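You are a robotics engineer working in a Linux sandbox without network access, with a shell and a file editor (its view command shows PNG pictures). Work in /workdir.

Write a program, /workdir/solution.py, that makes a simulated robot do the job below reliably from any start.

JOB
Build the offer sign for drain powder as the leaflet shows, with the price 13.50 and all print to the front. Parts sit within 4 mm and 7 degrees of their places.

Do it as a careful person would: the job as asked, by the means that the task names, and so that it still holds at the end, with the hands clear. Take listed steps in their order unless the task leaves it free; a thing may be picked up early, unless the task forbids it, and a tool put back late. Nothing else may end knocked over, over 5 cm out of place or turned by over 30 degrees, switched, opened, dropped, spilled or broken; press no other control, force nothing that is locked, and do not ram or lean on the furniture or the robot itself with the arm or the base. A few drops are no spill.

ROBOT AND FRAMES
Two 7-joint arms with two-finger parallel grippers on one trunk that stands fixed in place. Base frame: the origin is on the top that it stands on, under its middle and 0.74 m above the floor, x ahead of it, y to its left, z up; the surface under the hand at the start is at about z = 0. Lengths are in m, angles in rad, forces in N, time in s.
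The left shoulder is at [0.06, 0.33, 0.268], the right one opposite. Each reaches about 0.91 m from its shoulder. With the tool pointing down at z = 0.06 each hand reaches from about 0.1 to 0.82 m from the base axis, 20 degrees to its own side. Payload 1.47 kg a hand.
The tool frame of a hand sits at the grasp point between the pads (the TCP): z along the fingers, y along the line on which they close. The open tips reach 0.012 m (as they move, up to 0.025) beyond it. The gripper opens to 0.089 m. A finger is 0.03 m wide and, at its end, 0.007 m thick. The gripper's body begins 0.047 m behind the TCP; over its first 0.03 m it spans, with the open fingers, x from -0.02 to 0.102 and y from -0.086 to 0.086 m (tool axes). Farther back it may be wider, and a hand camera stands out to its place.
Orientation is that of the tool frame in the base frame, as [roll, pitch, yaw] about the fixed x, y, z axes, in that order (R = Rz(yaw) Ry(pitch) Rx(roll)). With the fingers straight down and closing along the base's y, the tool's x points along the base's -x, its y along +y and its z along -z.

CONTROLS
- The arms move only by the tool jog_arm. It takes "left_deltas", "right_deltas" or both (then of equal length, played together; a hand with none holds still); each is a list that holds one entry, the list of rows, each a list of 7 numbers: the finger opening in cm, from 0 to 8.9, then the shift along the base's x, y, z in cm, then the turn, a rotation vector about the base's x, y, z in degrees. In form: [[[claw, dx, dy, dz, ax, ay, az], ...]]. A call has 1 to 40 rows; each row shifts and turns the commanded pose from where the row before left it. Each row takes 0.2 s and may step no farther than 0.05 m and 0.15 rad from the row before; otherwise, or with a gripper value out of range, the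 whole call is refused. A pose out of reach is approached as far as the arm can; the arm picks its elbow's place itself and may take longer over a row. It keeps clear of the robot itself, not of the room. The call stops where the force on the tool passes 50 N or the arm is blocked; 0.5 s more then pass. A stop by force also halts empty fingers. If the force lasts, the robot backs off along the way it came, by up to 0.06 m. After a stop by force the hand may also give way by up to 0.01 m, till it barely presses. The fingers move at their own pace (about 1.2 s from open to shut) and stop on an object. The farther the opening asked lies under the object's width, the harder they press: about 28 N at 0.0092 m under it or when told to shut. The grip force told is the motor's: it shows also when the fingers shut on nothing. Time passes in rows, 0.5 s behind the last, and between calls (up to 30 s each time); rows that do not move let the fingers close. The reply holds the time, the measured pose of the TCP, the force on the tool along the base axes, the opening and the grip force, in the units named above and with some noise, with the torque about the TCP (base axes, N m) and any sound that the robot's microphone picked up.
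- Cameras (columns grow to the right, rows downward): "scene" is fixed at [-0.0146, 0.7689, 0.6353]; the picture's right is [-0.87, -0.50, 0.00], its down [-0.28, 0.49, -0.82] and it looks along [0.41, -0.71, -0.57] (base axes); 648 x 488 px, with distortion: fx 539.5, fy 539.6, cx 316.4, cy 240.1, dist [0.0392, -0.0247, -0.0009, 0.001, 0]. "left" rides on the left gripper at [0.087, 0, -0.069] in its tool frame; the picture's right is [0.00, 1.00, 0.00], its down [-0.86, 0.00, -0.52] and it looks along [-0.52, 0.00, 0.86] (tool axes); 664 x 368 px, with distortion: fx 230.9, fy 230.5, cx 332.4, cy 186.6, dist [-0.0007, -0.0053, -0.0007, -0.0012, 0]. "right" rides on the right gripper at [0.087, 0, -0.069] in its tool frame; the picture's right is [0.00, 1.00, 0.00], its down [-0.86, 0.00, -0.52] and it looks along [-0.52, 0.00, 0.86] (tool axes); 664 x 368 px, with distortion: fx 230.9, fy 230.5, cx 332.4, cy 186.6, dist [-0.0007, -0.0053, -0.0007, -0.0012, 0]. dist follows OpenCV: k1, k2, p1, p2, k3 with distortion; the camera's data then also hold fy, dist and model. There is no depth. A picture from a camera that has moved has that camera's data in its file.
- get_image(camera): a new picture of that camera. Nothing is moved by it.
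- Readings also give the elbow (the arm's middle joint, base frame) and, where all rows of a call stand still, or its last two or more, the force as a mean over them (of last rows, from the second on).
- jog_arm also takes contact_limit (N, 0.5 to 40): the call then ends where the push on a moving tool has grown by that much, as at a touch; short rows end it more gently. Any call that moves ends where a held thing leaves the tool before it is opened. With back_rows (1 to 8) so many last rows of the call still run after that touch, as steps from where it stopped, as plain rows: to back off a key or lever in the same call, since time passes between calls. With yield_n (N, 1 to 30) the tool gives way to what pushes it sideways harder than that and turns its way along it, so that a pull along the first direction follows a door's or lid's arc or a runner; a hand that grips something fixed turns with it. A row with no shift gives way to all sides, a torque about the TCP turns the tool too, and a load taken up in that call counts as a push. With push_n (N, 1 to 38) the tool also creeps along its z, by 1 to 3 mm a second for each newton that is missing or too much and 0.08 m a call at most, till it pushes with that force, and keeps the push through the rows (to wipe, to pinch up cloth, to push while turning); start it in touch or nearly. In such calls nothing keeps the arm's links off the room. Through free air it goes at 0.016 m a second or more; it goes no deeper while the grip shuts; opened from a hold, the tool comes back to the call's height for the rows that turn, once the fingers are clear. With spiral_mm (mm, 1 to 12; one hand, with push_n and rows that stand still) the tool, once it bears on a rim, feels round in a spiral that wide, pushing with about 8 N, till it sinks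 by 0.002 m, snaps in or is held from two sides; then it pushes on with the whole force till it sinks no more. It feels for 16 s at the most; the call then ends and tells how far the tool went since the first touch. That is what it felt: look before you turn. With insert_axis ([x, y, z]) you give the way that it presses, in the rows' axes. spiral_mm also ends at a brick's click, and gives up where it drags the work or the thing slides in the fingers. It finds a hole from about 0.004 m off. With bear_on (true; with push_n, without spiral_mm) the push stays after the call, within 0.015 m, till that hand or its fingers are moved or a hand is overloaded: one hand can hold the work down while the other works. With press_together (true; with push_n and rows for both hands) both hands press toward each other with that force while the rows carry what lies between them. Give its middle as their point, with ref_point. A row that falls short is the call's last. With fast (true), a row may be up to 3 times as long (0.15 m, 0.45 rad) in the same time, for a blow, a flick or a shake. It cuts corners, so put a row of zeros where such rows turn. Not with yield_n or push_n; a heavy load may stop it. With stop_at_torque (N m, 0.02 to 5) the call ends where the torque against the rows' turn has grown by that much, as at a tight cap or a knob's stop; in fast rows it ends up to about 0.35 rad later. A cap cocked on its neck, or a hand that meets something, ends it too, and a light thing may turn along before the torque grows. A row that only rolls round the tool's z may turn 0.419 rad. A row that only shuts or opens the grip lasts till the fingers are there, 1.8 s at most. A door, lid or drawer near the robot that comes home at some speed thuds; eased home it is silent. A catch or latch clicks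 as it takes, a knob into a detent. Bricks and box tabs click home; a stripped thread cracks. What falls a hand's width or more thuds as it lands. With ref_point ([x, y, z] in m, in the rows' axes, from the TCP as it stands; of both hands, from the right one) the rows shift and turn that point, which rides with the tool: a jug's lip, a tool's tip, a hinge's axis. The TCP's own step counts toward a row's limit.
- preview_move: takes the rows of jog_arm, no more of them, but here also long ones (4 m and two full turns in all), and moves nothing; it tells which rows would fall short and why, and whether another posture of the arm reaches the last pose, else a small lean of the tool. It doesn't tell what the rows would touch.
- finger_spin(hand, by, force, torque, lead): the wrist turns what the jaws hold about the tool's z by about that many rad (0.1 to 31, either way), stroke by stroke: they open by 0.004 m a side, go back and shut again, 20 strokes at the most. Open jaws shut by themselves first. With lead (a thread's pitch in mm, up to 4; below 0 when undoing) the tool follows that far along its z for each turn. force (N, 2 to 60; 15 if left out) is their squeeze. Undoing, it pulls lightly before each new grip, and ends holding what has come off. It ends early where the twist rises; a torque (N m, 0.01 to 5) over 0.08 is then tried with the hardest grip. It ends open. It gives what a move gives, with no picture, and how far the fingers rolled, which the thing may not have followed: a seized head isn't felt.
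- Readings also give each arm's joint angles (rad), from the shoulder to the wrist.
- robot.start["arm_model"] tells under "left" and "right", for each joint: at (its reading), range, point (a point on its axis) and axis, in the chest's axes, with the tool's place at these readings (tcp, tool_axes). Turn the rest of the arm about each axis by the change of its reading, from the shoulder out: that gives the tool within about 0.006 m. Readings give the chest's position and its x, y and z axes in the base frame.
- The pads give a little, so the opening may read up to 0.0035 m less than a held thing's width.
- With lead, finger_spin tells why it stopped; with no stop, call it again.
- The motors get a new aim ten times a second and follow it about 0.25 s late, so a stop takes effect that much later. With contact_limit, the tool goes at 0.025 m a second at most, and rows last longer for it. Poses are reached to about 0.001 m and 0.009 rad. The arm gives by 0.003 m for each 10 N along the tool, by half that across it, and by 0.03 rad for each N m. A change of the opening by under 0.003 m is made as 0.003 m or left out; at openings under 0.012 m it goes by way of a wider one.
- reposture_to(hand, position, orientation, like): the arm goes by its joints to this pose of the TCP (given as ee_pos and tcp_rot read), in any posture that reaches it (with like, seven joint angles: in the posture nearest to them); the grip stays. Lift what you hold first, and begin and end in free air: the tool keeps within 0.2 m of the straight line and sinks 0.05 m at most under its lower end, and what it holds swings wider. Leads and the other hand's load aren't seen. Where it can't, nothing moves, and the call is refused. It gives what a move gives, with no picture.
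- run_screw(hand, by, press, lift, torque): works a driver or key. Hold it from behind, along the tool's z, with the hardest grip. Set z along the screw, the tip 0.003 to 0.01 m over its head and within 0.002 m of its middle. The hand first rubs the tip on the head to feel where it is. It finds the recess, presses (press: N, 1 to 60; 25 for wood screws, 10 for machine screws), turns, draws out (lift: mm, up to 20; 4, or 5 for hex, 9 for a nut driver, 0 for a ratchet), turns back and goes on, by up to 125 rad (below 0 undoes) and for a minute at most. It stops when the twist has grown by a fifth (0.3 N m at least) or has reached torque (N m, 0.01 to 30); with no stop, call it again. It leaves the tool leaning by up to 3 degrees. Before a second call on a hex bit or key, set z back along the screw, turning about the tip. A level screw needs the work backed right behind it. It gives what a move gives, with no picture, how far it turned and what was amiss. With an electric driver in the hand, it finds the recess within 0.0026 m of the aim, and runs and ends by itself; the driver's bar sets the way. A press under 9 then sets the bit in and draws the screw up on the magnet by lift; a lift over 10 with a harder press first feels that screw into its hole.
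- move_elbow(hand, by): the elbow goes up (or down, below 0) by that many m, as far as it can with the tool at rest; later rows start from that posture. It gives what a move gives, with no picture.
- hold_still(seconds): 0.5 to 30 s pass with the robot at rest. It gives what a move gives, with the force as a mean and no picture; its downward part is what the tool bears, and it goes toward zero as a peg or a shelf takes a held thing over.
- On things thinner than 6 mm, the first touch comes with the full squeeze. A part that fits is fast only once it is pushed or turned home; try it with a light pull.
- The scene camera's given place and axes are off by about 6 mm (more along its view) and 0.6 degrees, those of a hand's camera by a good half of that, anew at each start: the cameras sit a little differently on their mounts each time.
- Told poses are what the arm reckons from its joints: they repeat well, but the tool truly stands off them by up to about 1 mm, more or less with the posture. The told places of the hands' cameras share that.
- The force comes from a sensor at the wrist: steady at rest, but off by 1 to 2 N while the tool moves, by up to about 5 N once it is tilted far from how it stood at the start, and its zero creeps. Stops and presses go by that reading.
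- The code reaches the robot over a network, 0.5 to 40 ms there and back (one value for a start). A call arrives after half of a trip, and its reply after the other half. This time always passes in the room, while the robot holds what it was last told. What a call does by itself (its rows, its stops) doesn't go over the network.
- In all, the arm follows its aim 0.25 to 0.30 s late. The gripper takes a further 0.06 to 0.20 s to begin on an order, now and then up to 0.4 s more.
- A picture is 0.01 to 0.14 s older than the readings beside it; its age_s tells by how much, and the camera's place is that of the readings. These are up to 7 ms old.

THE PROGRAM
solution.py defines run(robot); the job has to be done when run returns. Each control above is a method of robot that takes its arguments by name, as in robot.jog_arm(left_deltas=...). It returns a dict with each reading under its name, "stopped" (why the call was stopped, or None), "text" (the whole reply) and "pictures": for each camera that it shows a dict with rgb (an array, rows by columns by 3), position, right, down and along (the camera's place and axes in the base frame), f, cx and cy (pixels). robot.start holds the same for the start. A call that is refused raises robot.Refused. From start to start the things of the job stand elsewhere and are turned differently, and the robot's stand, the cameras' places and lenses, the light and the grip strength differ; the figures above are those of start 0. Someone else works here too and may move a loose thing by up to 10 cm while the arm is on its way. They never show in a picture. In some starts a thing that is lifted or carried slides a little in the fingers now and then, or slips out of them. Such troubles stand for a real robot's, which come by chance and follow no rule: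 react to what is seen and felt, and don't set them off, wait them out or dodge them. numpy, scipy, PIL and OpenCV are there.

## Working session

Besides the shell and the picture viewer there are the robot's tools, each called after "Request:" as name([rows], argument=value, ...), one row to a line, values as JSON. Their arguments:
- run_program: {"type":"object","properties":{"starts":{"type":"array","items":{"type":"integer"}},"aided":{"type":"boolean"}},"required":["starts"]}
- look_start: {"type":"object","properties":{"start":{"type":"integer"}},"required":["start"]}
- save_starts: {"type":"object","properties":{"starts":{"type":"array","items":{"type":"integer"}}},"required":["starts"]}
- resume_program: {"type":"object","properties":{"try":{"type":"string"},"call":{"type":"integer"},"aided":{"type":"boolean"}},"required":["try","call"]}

Start 0 reads:
t: 0.0
left_ee_pos: [0.3958, 0.3812, 0.3147]
left_tcp_rot: [-3.14, -0.002, -3.14]
left_wrist_force: [0.0, 0.0, 0.0]
left_wrist_torque: [0.0, 0.0, 0.0]
left_gripper_width: 0.0889
left_grasp_force: 0.0
left_joint angles: [-0.691, -0.527, 0.417, 2.236, 0.209, 1.403, 2.782]
left_elbow: [-0.0081, 0.2459, 0.545]
right_ee_pos: [0.4623, 0.023, 0.2757]
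right_tcp_rot: [3.142, 0.0, -3.142]
right_wrist_force: [0.0, 0.0, 0.0]
right_wrist_torque: [0.0, 0.0, 0.0]
right_gripper_width: 0.0889
right_grasp_force: 0.0
right_joint angles: [0.565, 0.201, 0.173, 1.66, -0.037, 1.285, -2.395]
right_elbow: [0.1469, -0.2639, 0.545]
chest position: [0.0, 0.0, 0.268]
chest axes: [[1.0, -0.0002, 0.0], [0.0002, 1.0, 0.0], [0.0, 0.0, 1.0]]
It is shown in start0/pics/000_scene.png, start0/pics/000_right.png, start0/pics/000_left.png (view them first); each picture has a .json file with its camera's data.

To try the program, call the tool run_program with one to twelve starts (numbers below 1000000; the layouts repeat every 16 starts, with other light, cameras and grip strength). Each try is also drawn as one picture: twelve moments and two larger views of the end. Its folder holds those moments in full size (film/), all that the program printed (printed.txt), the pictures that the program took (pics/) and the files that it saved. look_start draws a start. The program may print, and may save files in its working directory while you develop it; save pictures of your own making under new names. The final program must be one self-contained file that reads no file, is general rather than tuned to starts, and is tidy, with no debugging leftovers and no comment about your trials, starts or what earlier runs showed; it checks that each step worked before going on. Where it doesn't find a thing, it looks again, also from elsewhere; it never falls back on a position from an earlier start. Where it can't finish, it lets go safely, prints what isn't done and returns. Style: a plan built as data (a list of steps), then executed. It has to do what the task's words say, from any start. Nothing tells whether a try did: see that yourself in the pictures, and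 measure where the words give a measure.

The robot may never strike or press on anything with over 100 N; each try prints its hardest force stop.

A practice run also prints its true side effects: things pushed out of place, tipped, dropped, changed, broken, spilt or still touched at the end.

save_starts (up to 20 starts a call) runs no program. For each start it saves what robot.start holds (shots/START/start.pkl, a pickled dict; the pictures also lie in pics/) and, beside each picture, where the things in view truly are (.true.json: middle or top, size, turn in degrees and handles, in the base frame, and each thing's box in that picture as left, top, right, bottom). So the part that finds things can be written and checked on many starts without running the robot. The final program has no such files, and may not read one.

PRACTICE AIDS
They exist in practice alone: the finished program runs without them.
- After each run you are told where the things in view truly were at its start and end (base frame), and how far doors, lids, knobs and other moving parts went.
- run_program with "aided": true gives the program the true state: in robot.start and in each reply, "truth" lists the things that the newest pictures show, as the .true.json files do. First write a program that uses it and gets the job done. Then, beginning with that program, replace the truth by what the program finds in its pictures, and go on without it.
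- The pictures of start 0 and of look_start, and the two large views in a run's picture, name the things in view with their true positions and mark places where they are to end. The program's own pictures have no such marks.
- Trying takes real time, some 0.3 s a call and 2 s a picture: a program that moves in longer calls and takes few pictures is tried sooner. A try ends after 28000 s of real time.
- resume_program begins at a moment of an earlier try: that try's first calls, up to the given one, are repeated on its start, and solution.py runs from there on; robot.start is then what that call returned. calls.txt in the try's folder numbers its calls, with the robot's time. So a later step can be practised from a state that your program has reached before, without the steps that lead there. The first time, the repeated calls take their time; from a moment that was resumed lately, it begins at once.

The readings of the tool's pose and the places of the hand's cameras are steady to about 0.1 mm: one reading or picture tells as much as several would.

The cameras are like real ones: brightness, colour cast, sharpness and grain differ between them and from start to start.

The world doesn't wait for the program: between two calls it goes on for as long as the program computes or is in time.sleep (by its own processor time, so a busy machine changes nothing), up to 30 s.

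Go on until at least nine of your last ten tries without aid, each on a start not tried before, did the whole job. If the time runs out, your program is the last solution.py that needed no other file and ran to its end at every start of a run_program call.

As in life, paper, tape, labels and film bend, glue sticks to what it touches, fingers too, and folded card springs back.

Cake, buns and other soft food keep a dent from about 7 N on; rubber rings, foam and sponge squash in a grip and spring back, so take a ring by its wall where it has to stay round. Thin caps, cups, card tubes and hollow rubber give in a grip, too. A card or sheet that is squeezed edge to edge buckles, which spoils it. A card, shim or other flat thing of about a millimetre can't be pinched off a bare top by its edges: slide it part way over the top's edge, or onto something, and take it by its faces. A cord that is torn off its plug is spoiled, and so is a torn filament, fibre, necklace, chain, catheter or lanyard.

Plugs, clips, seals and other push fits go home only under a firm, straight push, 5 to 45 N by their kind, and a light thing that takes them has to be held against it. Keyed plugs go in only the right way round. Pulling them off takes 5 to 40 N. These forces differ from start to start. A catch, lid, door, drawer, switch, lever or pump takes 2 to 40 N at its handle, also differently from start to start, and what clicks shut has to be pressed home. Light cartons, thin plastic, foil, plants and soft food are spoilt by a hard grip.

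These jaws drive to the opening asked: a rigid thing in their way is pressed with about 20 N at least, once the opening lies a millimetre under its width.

```bash
cd /workdir; ls -laR . | head -50; cat start0/pics/*.json; nproc; python3 -c "import cv2, scipy, numpy; print(cv2.__version__, scipy.__version__, numpy.__version__)"; pip list 2>/dev/null
```

```text
.:
total 16
drwxr-xr-x  4 agent agent 4096 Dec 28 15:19 .
drwxr-xr-x 22 root  root  4096 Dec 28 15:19 ..
drwxr-xr-x  2 agent agent 4096 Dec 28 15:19 pics
drwxr-xr-x  3 agent agent 4096 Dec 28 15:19 start0

./pics:
total 8
drwxr-xr-x 2 agent agent 4096 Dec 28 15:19 .
drwxr-xr-x 4 agent agent 4096 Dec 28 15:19 ..

./start0:
total 12
drwxr-xr-x 3 agent agent 4096 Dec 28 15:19 .
drwxr-xr-x 4 agent agent 4096 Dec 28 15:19 ..
drwxr-xr-x 2 agent agent 4096 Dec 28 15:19 pics

./start0/pics:
total 1064
drwxr-xr-x 2 agent agent   4096 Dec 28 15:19 .
drwxr-xr-x 3 agent agent   4096 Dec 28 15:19 ..
-rw-r--r-- 1 agent agent    276 Jan  1  1970 000_left.json
-rw-r--r-- 1 agent agent 349406 Jan  1  1970 000_left.png
-rw-r--r-- 1 agent agent    277 Jan  1  1970 000_right.json
-rw-r--r-- 1 agent agent 327717 Jan  1  1970 000_right.png
-rw-r--r-- 1 agent agent    277 Jan  1  1970 000_scene.json
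-rw-r--r-- 1 agent agent 381762 Jan  1  1970 000_scene.png
{"position": [0.3092, 0.3812, 0.3836], "right": [-0.0023, 1.0, -0.002], "down": [0.8573, 0.003, 0.5148], "along": [0.5148, -0.0006, -0.8573], "f": 230.9, "cx": 332.4, "cy": 186.6, "fy": 230.5, "dist": [-0.0007, -0.0053, -0.0007, -0.0012, 0], "model": "radial", "age_s": 0.097}{"position": [0.3765, 0.0235, 0.3457], "right": [0.0003, 1.0, -0.0002], "down": [0.8564, -0.0002, 0.5163], "along": [0.5163, -0.0003, -0.8564], "f": 230.9, "cx": 332.4, "cy": 186.6, "fy": 230.5, "dist": [-0.0007, -0.0053, -0.0007, -0.0012, 0], "model": "radial", "age_s": 0.11}{"position": [-0.0146, 0.7689, 0.6353], "right": [-0.8671, -0.4981, 0.0], "down": [-0.283, 0.4928, -0.8228], "along": [0.4098, -0.7135, -0.5683], "f": 539.5, "cx": 316.4, "cy": 240.1, "fy": 539.6, "dist": [0.0392, -0.0247, -0.0009, 0.001, 0], "model": "radial", "age_s": 0.096}2
4.12.0 1.16.1 2.3.5
```

View /workdir/start0/pics/000_scene.png

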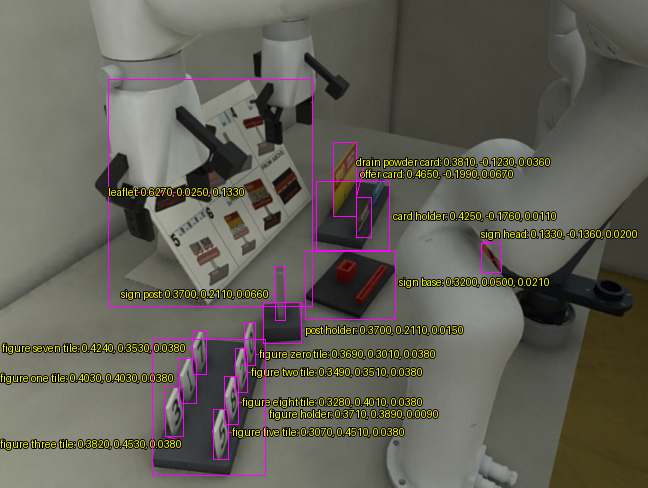

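View /workdir/start0/pics/000_right.png

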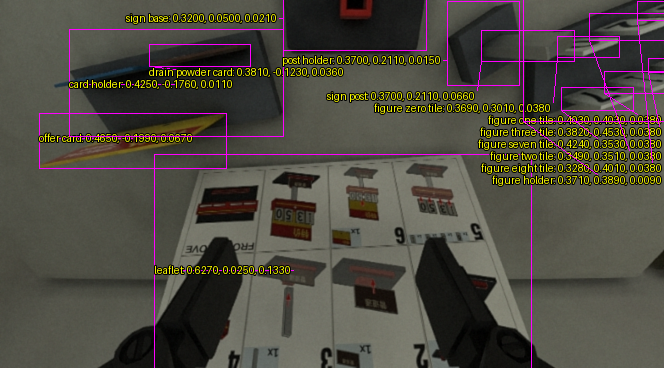

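View /workdir/start0/pics/000_left.png

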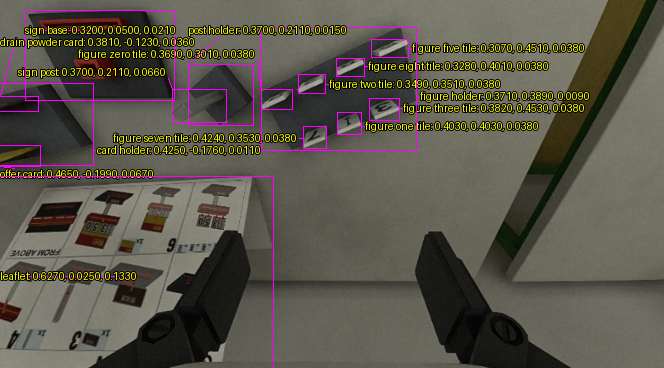

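Request:
save_starts(starts=[0,1,2,3,4,5,6,7,8,9,10,11,12,13,14,15])

```text
shots/0: start.pkl, pics/000_scene.true.json, pics/000_right.true.json, pics/000_left.true.json
shots/1: start.pkl, pics/000_scene.true.json, pics/000_right.true.json, pics/000_left.true.json
shots/2: start.pkl, pics/000_scene.true.json, pics/000_right.true.json, pics/000_left.true.json
shots/3: start.pkl, pics/000_scene.true.json, pics/000_right.true.json, pics/000_left.true.json
shots/4: start.pkl, pics/000_scene.true.json, pics/000_right.true.json, pics/000_left.true.json
shots/5: start.pkl, pics/000_scene.true.json, pics/000_right.true.json, pics/000_left.true.json
shots/6: start.pkl, pics/000_scene.true.json, pics/000_right.true.json, pics/000_left.true.json
shots/7: start.pkl, pics/000_scene.true.json, pics/000_right.true.json, pics/000_left.true.json
shots/8: start.pkl, pics/000_scene.true.json, pics/000_right.true.json, pics/000_left.true.json
shots/9: start.pkl, pics/000_scene.true.json, pics/000_right.true.json, pics/000_left.true.json
shots/10: start.pkl, pics/000_scene.true.json, pics/000_right.true.json, pics/000_left.true.json
shots/11: start.pkl, pics/000_scene.true.json, pics/000_right.true.json, pics/000_left.true.json
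shots/12: start.pkl, pics/000_scene.true.json, pics/000_right.true.json, pics/000_left.true.json
shots/13: start.pkl, pics/000_scene.true.json, pics/000_right.true.json, pics/000_left.true.json
shots/14: start.pkl, pics/000_scene.true.json, pics/000_right.true.json, pics/000_left.true.json
shots/15: start.pkl, pics/000_scene.true.json, pics/000_right.true.json, pics/000_left.true.json
```

Request:
look_start(start=1)

```text
t: 0.0
left_ee_pos: [0.3729, 0.3873, 0.3054]
left_tcp_rot: [3.142, 0.0, 3.14]
left_wrist_force: [0.0, 0.0, 0.0]
left_wrist_torque: [0.0, 0.0, 0.0]
left_gripper_width: 0.089
left_grasp_force: 0.1
left_joint angles: [-0.569, -0.583, 0.295, 2.321, 0.164, 1.386, 2.791]
left_elbow: [-0.032, 0.253, 0.54]
right_ee_pos: [0.3859, 0.0667, 0.3049]
right_tcp_rot: [-3.141, 0.002, 3.142]
right_wrist_force: [0.0, 0.0, 0.0]
right_wrist_torque: [0.0, 0.0, 0.0]
right_gripper_width: 0.089
right_grasp_force: 0.1
right_joint angles: [0.81, 0.117, 0.079, 1.681, -0.01, 1.344, -2.251]
right_elbow: [0.116, -0.265, 0.553]
chest position: [0.0001, -0.0001, 0.2681]
chest axes: [[1.0, 0.0, 0.0], [0.0, 1.0, 0.0], [0.0, 0.0, 1.0]]
pictures: runs/002_start1/pics/000_scene.png, runs/002_start1/pics/000_right.png, runs/002_start1/pics/000_left.png
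```

```bash
cd /workdir; ls -R shots/0; cat shots/0/pics/*.true.json; python3 -c "
import pickle
s=pickle.load(open('shots/0/start.pkl','rb'))
for k,v in s.items():
    if k!='pictures': print(k,':',v)
for k,v in s['pictures'].items(): print(k,{a:(b if a!='rgb' else b.shape) for a,b in v.items()})
"
```

```text
shots/0:
pics
start.pkl

shots/0/pics:
000_left.json
000_left.png
000_left.true.json
000_right.json
000_right.png
000_right.true.json
000_scene.json
000_scene.png
000_scene.true.json
{"time_s": 0.0, "things": [{"name": "sign post", "centre": [0.37, 0.211, 0.066], "size": [0.02, 0.012, 0.12], "yaw": -57.0, "tilt": 0, "foot_top_z": [0.006, 0.126], "box": [172, 89, 226, 122]}, {"name": "sign head", "centre": [0.133, -0.136, 0.02], "size": [0.172, 0.034, 0.04], "yaw": -63.0, "tilt": 0, "foot_top_z": [0.0, 0.04]}, {"name": "figure one tile", "centre": [0.403, 0.403, 0.038], "size": [0.034, 0.005, 0.066], "yaw": -68.0, "tilt": 0, "foot_top_z": [0.005, 0.071], "box": [337, 112, 361, 134]}, {"name": "figure three tile", "centre": [0.382, 0.453, 0.038], "size": [0.034, 0.005, 0.066], "yaw": -68.0, "tilt": 0, "foot_top_z": [0.005, 0.071], "box": [369, 98, 399, 120]}, {"name": "figure five tile", "centre": [0.307, 0.451, 0.038], "size": [0.034, 0.005, 0.066], "yaw": -68.0, "tilt": 0, "foot_top_z": [0.005, 0.071], "box": [371, 39, 408, 57]}, {"name": "figure zero tile", "centre": [0.369, 0.301, 0.038], "size": [0.034, 0.005, 0.066], "yaw": -68.0, "tilt": 0, "foot_top_z": [0.005, 0.071], "box": [261, 89, 292, 109]}, {"name": "offer card", "centre": [0.465, -0.199, 0.067], "size": [0.16, 0.003, 0.125], "yaw": -80.0, "tilt": 0, "foot_top_z": [0.004, 0.129], "box": [-12, 145, 40, 166]}, {"name": "drain powder card", "centre": [0.381, -0.123, 0.036], "size": [0.1, 0.003, 0.052],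 "yaw": -80.0, "tilt": 0, "foot_top_z": [0.01, 0.062], "box": [-11, 96, 38, 111]}, {"name": "leaflet", "centre": [0.627, 0.025, 0.133], "size": [0.42, 0.193, 0.265], "yaw": -86.0, "tilt": 0, "foot_top_z": [0.0, 0.265], "box": [-12, 176, 273, 382]}, {"name": "figure seven tile", "centre": [0.424, 0.353, 0.038], "size": [0.034, 0.005, 0.066], "yaw": -68.0, "tilt": 0, "foot_top_z": [0.005, 0.071], "box": [303, 126, 326, 148]}, {"name": "figure two tile", "centre": [0.349, 0.351, 0.038], "size": [0.034, 0.005, 0.066], "yaw": -68.0, "tilt": 0, "foot_top_z": [0.005, 0.071], "box": [298, 74, 325, 93]}, {"name": "figure eight tile", "centre": [0.328, 0.401, 0.038], "size": [0.034, 0.005, 0.066], "yaw": -68.0, "tilt": 0, "foot_top_z": [0.005, 0.071], "box": [336, 58, 364, 76]}, {"name": "sign base", "centre": [0.32, 0.05, 0.021], "size": [0.16, 0.11, 0.042], "yaw": -90.0, "tilt": 0, "foot_top_z": [0.0, 0.042], "box": [25, 10, 174, 100]}, {"name": "figure holder", "centre": [0.371, 0.389, 0.009], "size": [0.215, 0.1, 0.018], "yaw": -68.0, "tilt": 0, "foot_top_z": [0.0, 0.018], "box": [261, 27, 416, 150]}, {"name": "card holder", "centre": [0.425, -0.176, 0.011], "size": [0.245, 0.1, 0.022], "yaw": -80.0, "tilt": 0, "foot_top_z": [0.0, 0.022], "box": [-12, 83, 93, 165]}, {"name": "post holder", "centre": [0.37, 0.211, 0.015], "size": [0.06, 0.06, 0.03], "yaw": -57.0, "tilt": 0, "foot_top_z": [0.0, 0.03], "box": [188, 64, 253, 125]}]}{"time_s": 0.0, "things": [{"name": "sign post", "centre": [0.37, 0.211, 0.066], "size": [0.02, 0.012, 0.12], "yaw": -57.0, "tilt": 0, "foot_top_z": [0.006, 0.126], "box": [481, 30, 574, 61]}, {"name": "sign head", "centre": [0.133, -0.136, 0.02], "size": [0.172, 0.034, 0.04], "yaw": -63.0, "tilt": 0, "foot_top_z": [0.0, 0.04]}, {"name": "figure one tile",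 "centre": [0.403, 0.403, 0.038], "size": [0.034, 0.005, 0.066], "yaw": -68.0, "tilt": 0, "foot_top_z": [0.005, 0.071], "box": [604, 71, 671, 93]}, {"name": "figure three tile", "centre": [0.382, 0.453, 0.038], "size": [0.034, 0.005, 0.066], "yaw": -68.0, "tilt": 0, "foot_top_z": [0.005, 0.071], "box": [648, 58, 670, 72]}, {"name": "figure five tile", "centre": [0.307, 0.451, 0.038], "size": [0.034, 0.005, 0.066], "yaw": -68.0, "tilt": 0, "foot_top_z": [0.005, 0.071]}, {"name": "figure zero tile", "centre": [0.369, 0.301, 0.038], "size": [0.034, 0.005, 0.066], "yaw": -68.0, "tilt": 0, "foot_top_z": [0.005, 0.071], "box": [557, 36, 619, 57]}, {"name": "offer card", "centre": [0.465, -0.199, 0.067], "size": [0.16, 0.003, 0.125], "yaw": -80.0, "tilt": 0, "foot_top_z": [0.004, 0.129], "box": [39, 113, 226, 168]}, {"name": "drain powder card", "centre": [0.381, -0.123, 0.036], "size": [0.1, 0.003, 0.052], "yaw": -80.0, "tilt": 0, "foot_top_z": [0.01, 0.062], "box": [149, 44, 250, 66]}, {"name": "leaflet", "centre": [0.627, 0.025, 0.133], "size": [0.42, 0.193, 0.265], "yaw": -86.0, "tilt": 0, "foot_top_z": [0.0, 0.265], "box": [154, 154, 531, 381]}, {"name": "figure seven tile", "centre": [0.424, 0.353, 0.038], "size": [0.034, 0.005, 0.066], "yaw": -68.0, "tilt": 0, "foot_top_z": [0.005, 0.071], "box": [561, 87, 633, 110]}, {"name": "figure two tile", "centre": [0.349, 0.351, 0.038], "size": [0.034, 0.005, 0.066], "yaw": -68.0, "tilt": 0, "foot_top_z": [0.005, 0.071], "box": [589, 13, 669, 40]}, {"name": "figure eight tile", "centre": [0.328, 0.401, 0.038], "size": [0.034, 0.005, 0.066], "yaw": -68.0, "tilt": 0, "foot_top_z": [0.005, 0.071], "box": [637, 1, 667, 20]}, {"name": "sign base", "centre": [0.32, 0.05, 0.021], "size": [0.16, 0.11, 0.042], "yaw": -90.0, "tilt": 0, "foot_top_z":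 [0.0, 0.042], "box": [283, -10, 426, 50]}, {"name": "figure holder", "centre": [0.371, 0.389, 0.009], "size": [0.215, 0.1, 0.018], "yaw": -68.0, "tilt": 0, "foot_top_z": [0.0, 0.018], "box": [523, -8, 672, 121]}, {"name": "card holder", "centre": [0.425, -0.176, 0.011], "size": [0.245, 0.1, 0.022], "yaw": -80.0, "tilt": 0, "foot_top_z": [0.0, 0.022], "box": [69, 29, 283, 136]}, {"name": "post holder", "centre": [0.37, 0.211, 0.015], "size": [0.06, 0.06, 0.03], "yaw": -57.0, "tilt": 0, "foot_top_z": [0.0, 0.03], "box": [447, 1, 519, 85]}]}{"time_s": 0.0, "things": [{"name": "sign post", "centre": [0.37, 0.211, 0.066], "size": [0.02, 0.012, 0.12], "yaw": -57.0, "tilt": 0, "foot_top_z": [0.006, 0.126], "box": [275, 266, 285, 320]}, {"name": "sign head", "centre": [0.133, -0.136, 0.02], "size": [0.172, 0.034, 0.04], "yaw": -63.0, "tilt": 0, "foot_top_z": [0.0, 0.04], "box": [481, 243, 501, 272]}, {"name": "figure one tile", "centre": [0.403, 0.403, 0.038], "size": [0.034, 0.005, 0.066], "yaw": -68.0, "tilt": 0, "foot_top_z": [0.005, 0.071], "box": [179, 358, 196, 403]}, {"name": "figure three tile", "centre": [0.382, 0.453, 0.038], "size": [0.034, 0.005, 0.066], "yaw": -68.0, "tilt": 0, "foot_top_z": [0.005, 0.071], "box": [165, 387, 183, 436]}, {"name": "figure five tile", "centre": [0.307, 0.451, 0.038], "size": [0.034, 0.005, 0.066], "yaw": -68.0, "tilt": 0, "foot_top_z": [0.005, 0.071], "box": [213, 409, 228, 459]}, {"name": "figure zero tile", "centre": [0.369, 0.301, 0.038], "size": [0.034, 0.005, 0.066], "yaw": -68.0, "tilt": 0, "foot_top_z": [0.005, 0.071], "box": [244, 322, 255, 365]}, {"name": "offer card", "centre": [0.465, -0.199, 0.067], "size": [0.16, 0.003, 0.125], "yaw": -80.0, "tilt": 0, "foot_top_z": [0.004, 0.129], "box": [333, 142, 356, 216]}, {"name": "drain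 powder card", "centre": [0.381, -0.123, 0.036], "size": [0.1, 0.003, 0.052], "yaw": -80.0, "tilt": 0, "foot_top_z": [0.01, 0.062], "box": [356, 197, 371, 237]}, {"name": "leaflet", "centre": [0.627, 0.025, 0.133], "size": [0.42, 0.193, 0.265], "yaw": -86.0, "tilt": 0, "foot_top_z": [0.0, 0.265], "box": [108, 79, 312, 306]}, {"name": "figure seven tile", "centre": [0.424, 0.353, 0.038], "size": [0.034, 0.005, 0.066], "yaw": -68.0, "tilt": 0, "foot_top_z": [0.005, 0.071], "box": [192, 331, 206, 374]}, {"name": "figure two tile", "centre": [0.349, 0.351, 0.038], "size": [0.034, 0.005, 0.066], "yaw": -68.0, "tilt": 0, "foot_top_z": [0.005, 0.071], "box": [235, 348, 247, 392]}, {"name": "figure eight tile", "centre": [0.328, 0.401, 0.038], "size": [0.034, 0.005, 0.066], "yaw": -68.0, "tilt": 0, "foot_top_z": [0.005, 0.071], "box": [224, 376, 238, 424]}, {"name": "sign base", "centre": [0.32, 0.05, 0.021], "size": [0.16, 0.11, 0.042], "yaw": -90.0, "tilt": 0, "foot_top_z": [0.0, 0.042], "box": [305, 251, 395, 319]}, {"name": "figure holder", "centre": [0.371, 0.389, 0.009], "size": [0.215, 0.1, 0.018], "yaw": -68.0, "tilt": 0, "foot_top_z": [0.0, 0.018], "box": [152, 339, 265, 475]}, {"name": "card holder", "centre": [0.425, -0.176, 0.011], "size": [0.245, 0.1, 0.022], "yaw": -80.0, "tilt": 0, "foot_top_z": [0.0, 0.022], "box": [316, 181, 389, 250]}, {"name": "post holder", "centre": [0.37, 0.211, 0.015], "size": [0.06, 0.06, 0.03], "yaw": -57.0, "tilt": 0, "foot_top_z": [0.0, 0.03], "box": [263, 302, 301, 343]}]}stopped : None
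text : t: 0.0
left_ee_pos: [0.3958, 0.3812, 0.3147]
left_tcp_rot: [-3.14, -0.002, -3.14]
left_wrist_force: [0.0, 0.0, 0.0]
left_wrist_torque: [0.0, 0.0, 0.0]
left_gripper_width: 0.0889
left_grasp_force: 0.0
left_joint angles: [-0.691, -0.527, 0.417, 2.236, 0.209, 1.403, 2.782]
left_elbow: [-0.0081, 0.2459, 0.545]
right_ee_pos: [0.4623, 0.023, 0.2757]
right_tcp_rot: [3.142, 0.0, -3.142]
right_wrist_force: [0.0, 0.0, 0.0]
right_wrist_torque: [0.0, 0.0, 0.0]
right_gripper_width: 0.0889
right_grasp_force: 0.0
right_joint angles: [0.565, 0.201, 0.173, 1.66, -0.037, 1.285, -2.395]
right_elbow: [0.1469, -0.2639, 0.545]
chest position: [0.0, 0.0, 0.268]
chest axes: [[1.0, -0.0002, 0.0], [0.0002, 1.0, 0.0], [0.0, 0.0, 1.0]]
t : 0.0
left_ee_pos : [0.3958, 0.3812, 0.3147]
left_tcp_rot : [-3.14, -0.002, -3.14]
left_wrist_force : [0.0, 0.0, 0.0]
left_wrist_torque : [0.0, 0.0, 0.0]
left_gripper_width : 0.0889
left_grasp_force : 0.0
left_joint angles : [-0.691, -0.527, 0.417, 2.236, 0.209, 1.403, 2.782]
left_elbow : [-0.0081, 0.2459, 0.545]
right_ee_pos : [0.4623, 0.023, 0.2757]
right_tcp_rot : [3.142, 0.0, -3.142]
right_wrist_force : [0.0, 0.0, 0.0]
right_wrist_torque : [0.0, 0.0, 0.0]
right_gripper_width : 0.0889
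right_grasp_force : 0.0
right_joint angles : [0.565, 0.201, 0.173, 1.66, -0.037, 1.285, -2.395]
right_elbow : [0.1469, -0.2639, 0.545]
chest position : [0.0, 0.0, 0.268]
chest axes : [[1.0, -0.0002, 0.0], [0.0002, 1.0, 0.0], [0.0, 0.0, 1.0]]
arm_model : {'left': {'at': [-0.69063, -0.52796, 0.41713, 2.23507, 0.20979, 1.40255, 2.78188], 'range': [[-3.05433, 3.05433], [-2.02458, 2.05949], [-3.05433, 3.05433], [-0.05236, 3.15905], [-3.05433, 3.05433], [-1.65806, 3.10669], [-3.05433, 3.05433]], 'point': [[0.06, 0.33, 0.0], [0.06, 0.33, 0.0], [-0.0538, 0.236, 0.2531], [-0.0083, 0.246, 0.2773], [0.3252, 0.3548, 0.2939], [0.3252, 0.3548, 0.2939], [0.3961, 0.3814, 0.1967]], 'axis': [[0.0, 0.0, -1.0], [-0.637, 0.7708, 0.0], [0.3883, 0.3209, -0.8639], [-0.3127, 0.9277, 0.2041], [-0.9219, -0.3481, 0.1699], [-0.3534, 0.9355, -0.0011], [0.002, 0.0019, 1.0]], 'slides': [False, False, False, False, False, False, False], 'tcp': [0.3958, 0.3811, 0.0469], 'tool_axes': [[-1.0, -0.0015, 0.002], [-0.0015, 1.0, -0.0019], [-0.002, -0.0019, -1.0]]}, 'right': {'at': [0.56531, 0.20036, 0.17349, 1.65963, -0.03595, 1.28491, -2.39546], 'range': [[-3.05433, 3.05433], [-2.02458, 2.05949], [-3.05433, 3.05433], [-0.05236, 3.15905], [-3.05433, 3.05433], [-1.65806, 3.10669], [-3.05433, 3.05433]], 'point': [[0.06, -0.33, 0.0], [0.06, -0.33, 0.0], [0.1093, -0.2988, 0.2872], [0.1472, -0.264, 0.2769], [0.4066, -0.0283, 0.2545], [0.4066, -0.0283, 0.2545], [0.4624, 0.0232, 0.1575]], 'axis': [[0.0, 0.0, 1.0], [-0.5356, 0.8445, 0.0], [0.1681, 0.1066, 0.98], [-0.6705, 0.7411, 0.0344], [0.7049, 0.6508, -0.2822], [-0.6784, 0.7347, -0.0001], [-0.0001, -0.0003, -1.0]], 'slides': [False, False, False, False, False, False, False], 'tcp': [0.4624, 0.0232, 0.0077], 'tool_axes': [[-1.0, 0.0006, 0.0001], [0.0006, 1.0, -0.0003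], [-0.0001, -0.0003, -1.0]]}}
scene {'position': array([-0.0146,  0.7689,  0.6353]), 'right': array([-0.8671, -0.4981,  0.    ]), 'down': array([-0.283 ,  0.4928, -0.8228]), 'along': array([ 0.4098, -0.7135, -0.5683]), 'f': 539.5, 'cx': 316.4, 'cy': 240.1, 'fy': 539.6, 'dist': array([ 0.0392, -0.0247, -0.0009,  0.001 ,  0.    ]), 'model': 'radial', 'age_s': 0.096, 'rgb': (488, 648, 3)}
right {'position': array([0.3765, 0.0235, 0.3457]), 'right': array([ 3.e-04,  1.e+00, -2.e-04]), 'down': array([ 8.564e-01, -2.000e-04,  5.163e-01]), 'along': array([ 5.163e-01, -3.000e-04, -8.564e-01]), 'f': 230.9, 'cx': 332.4, 'cy': 186.6, 'fy': 230.5, 'dist': array([-0.0007, -0.0053, -0.0007, -0.0012,  0.    ]), 'model': 'radial', 'age_s': 0.11, 'rgb': (368, 664, 3)}
left {'position': array([0.3092, 0.3812, 0.3836]), 'right': array([-0.0023,  1.    , -0.002 ]), 'down': array([0.8573, 0.003 , 0.5148]), 'along': array([ 5.148e-01, -6.000e-04, -8.573e-01]), 'f': 230.9, 'cx': 332.4, 'cy': 186.6, 'fy': 230.5, 'dist': array([-0.0007, -0.0053, -0.0007, -0.0012,  0.    ]), 'model': 'radial', 'age_s': 0.097, 'rgb': (368, 664, 3)}
```

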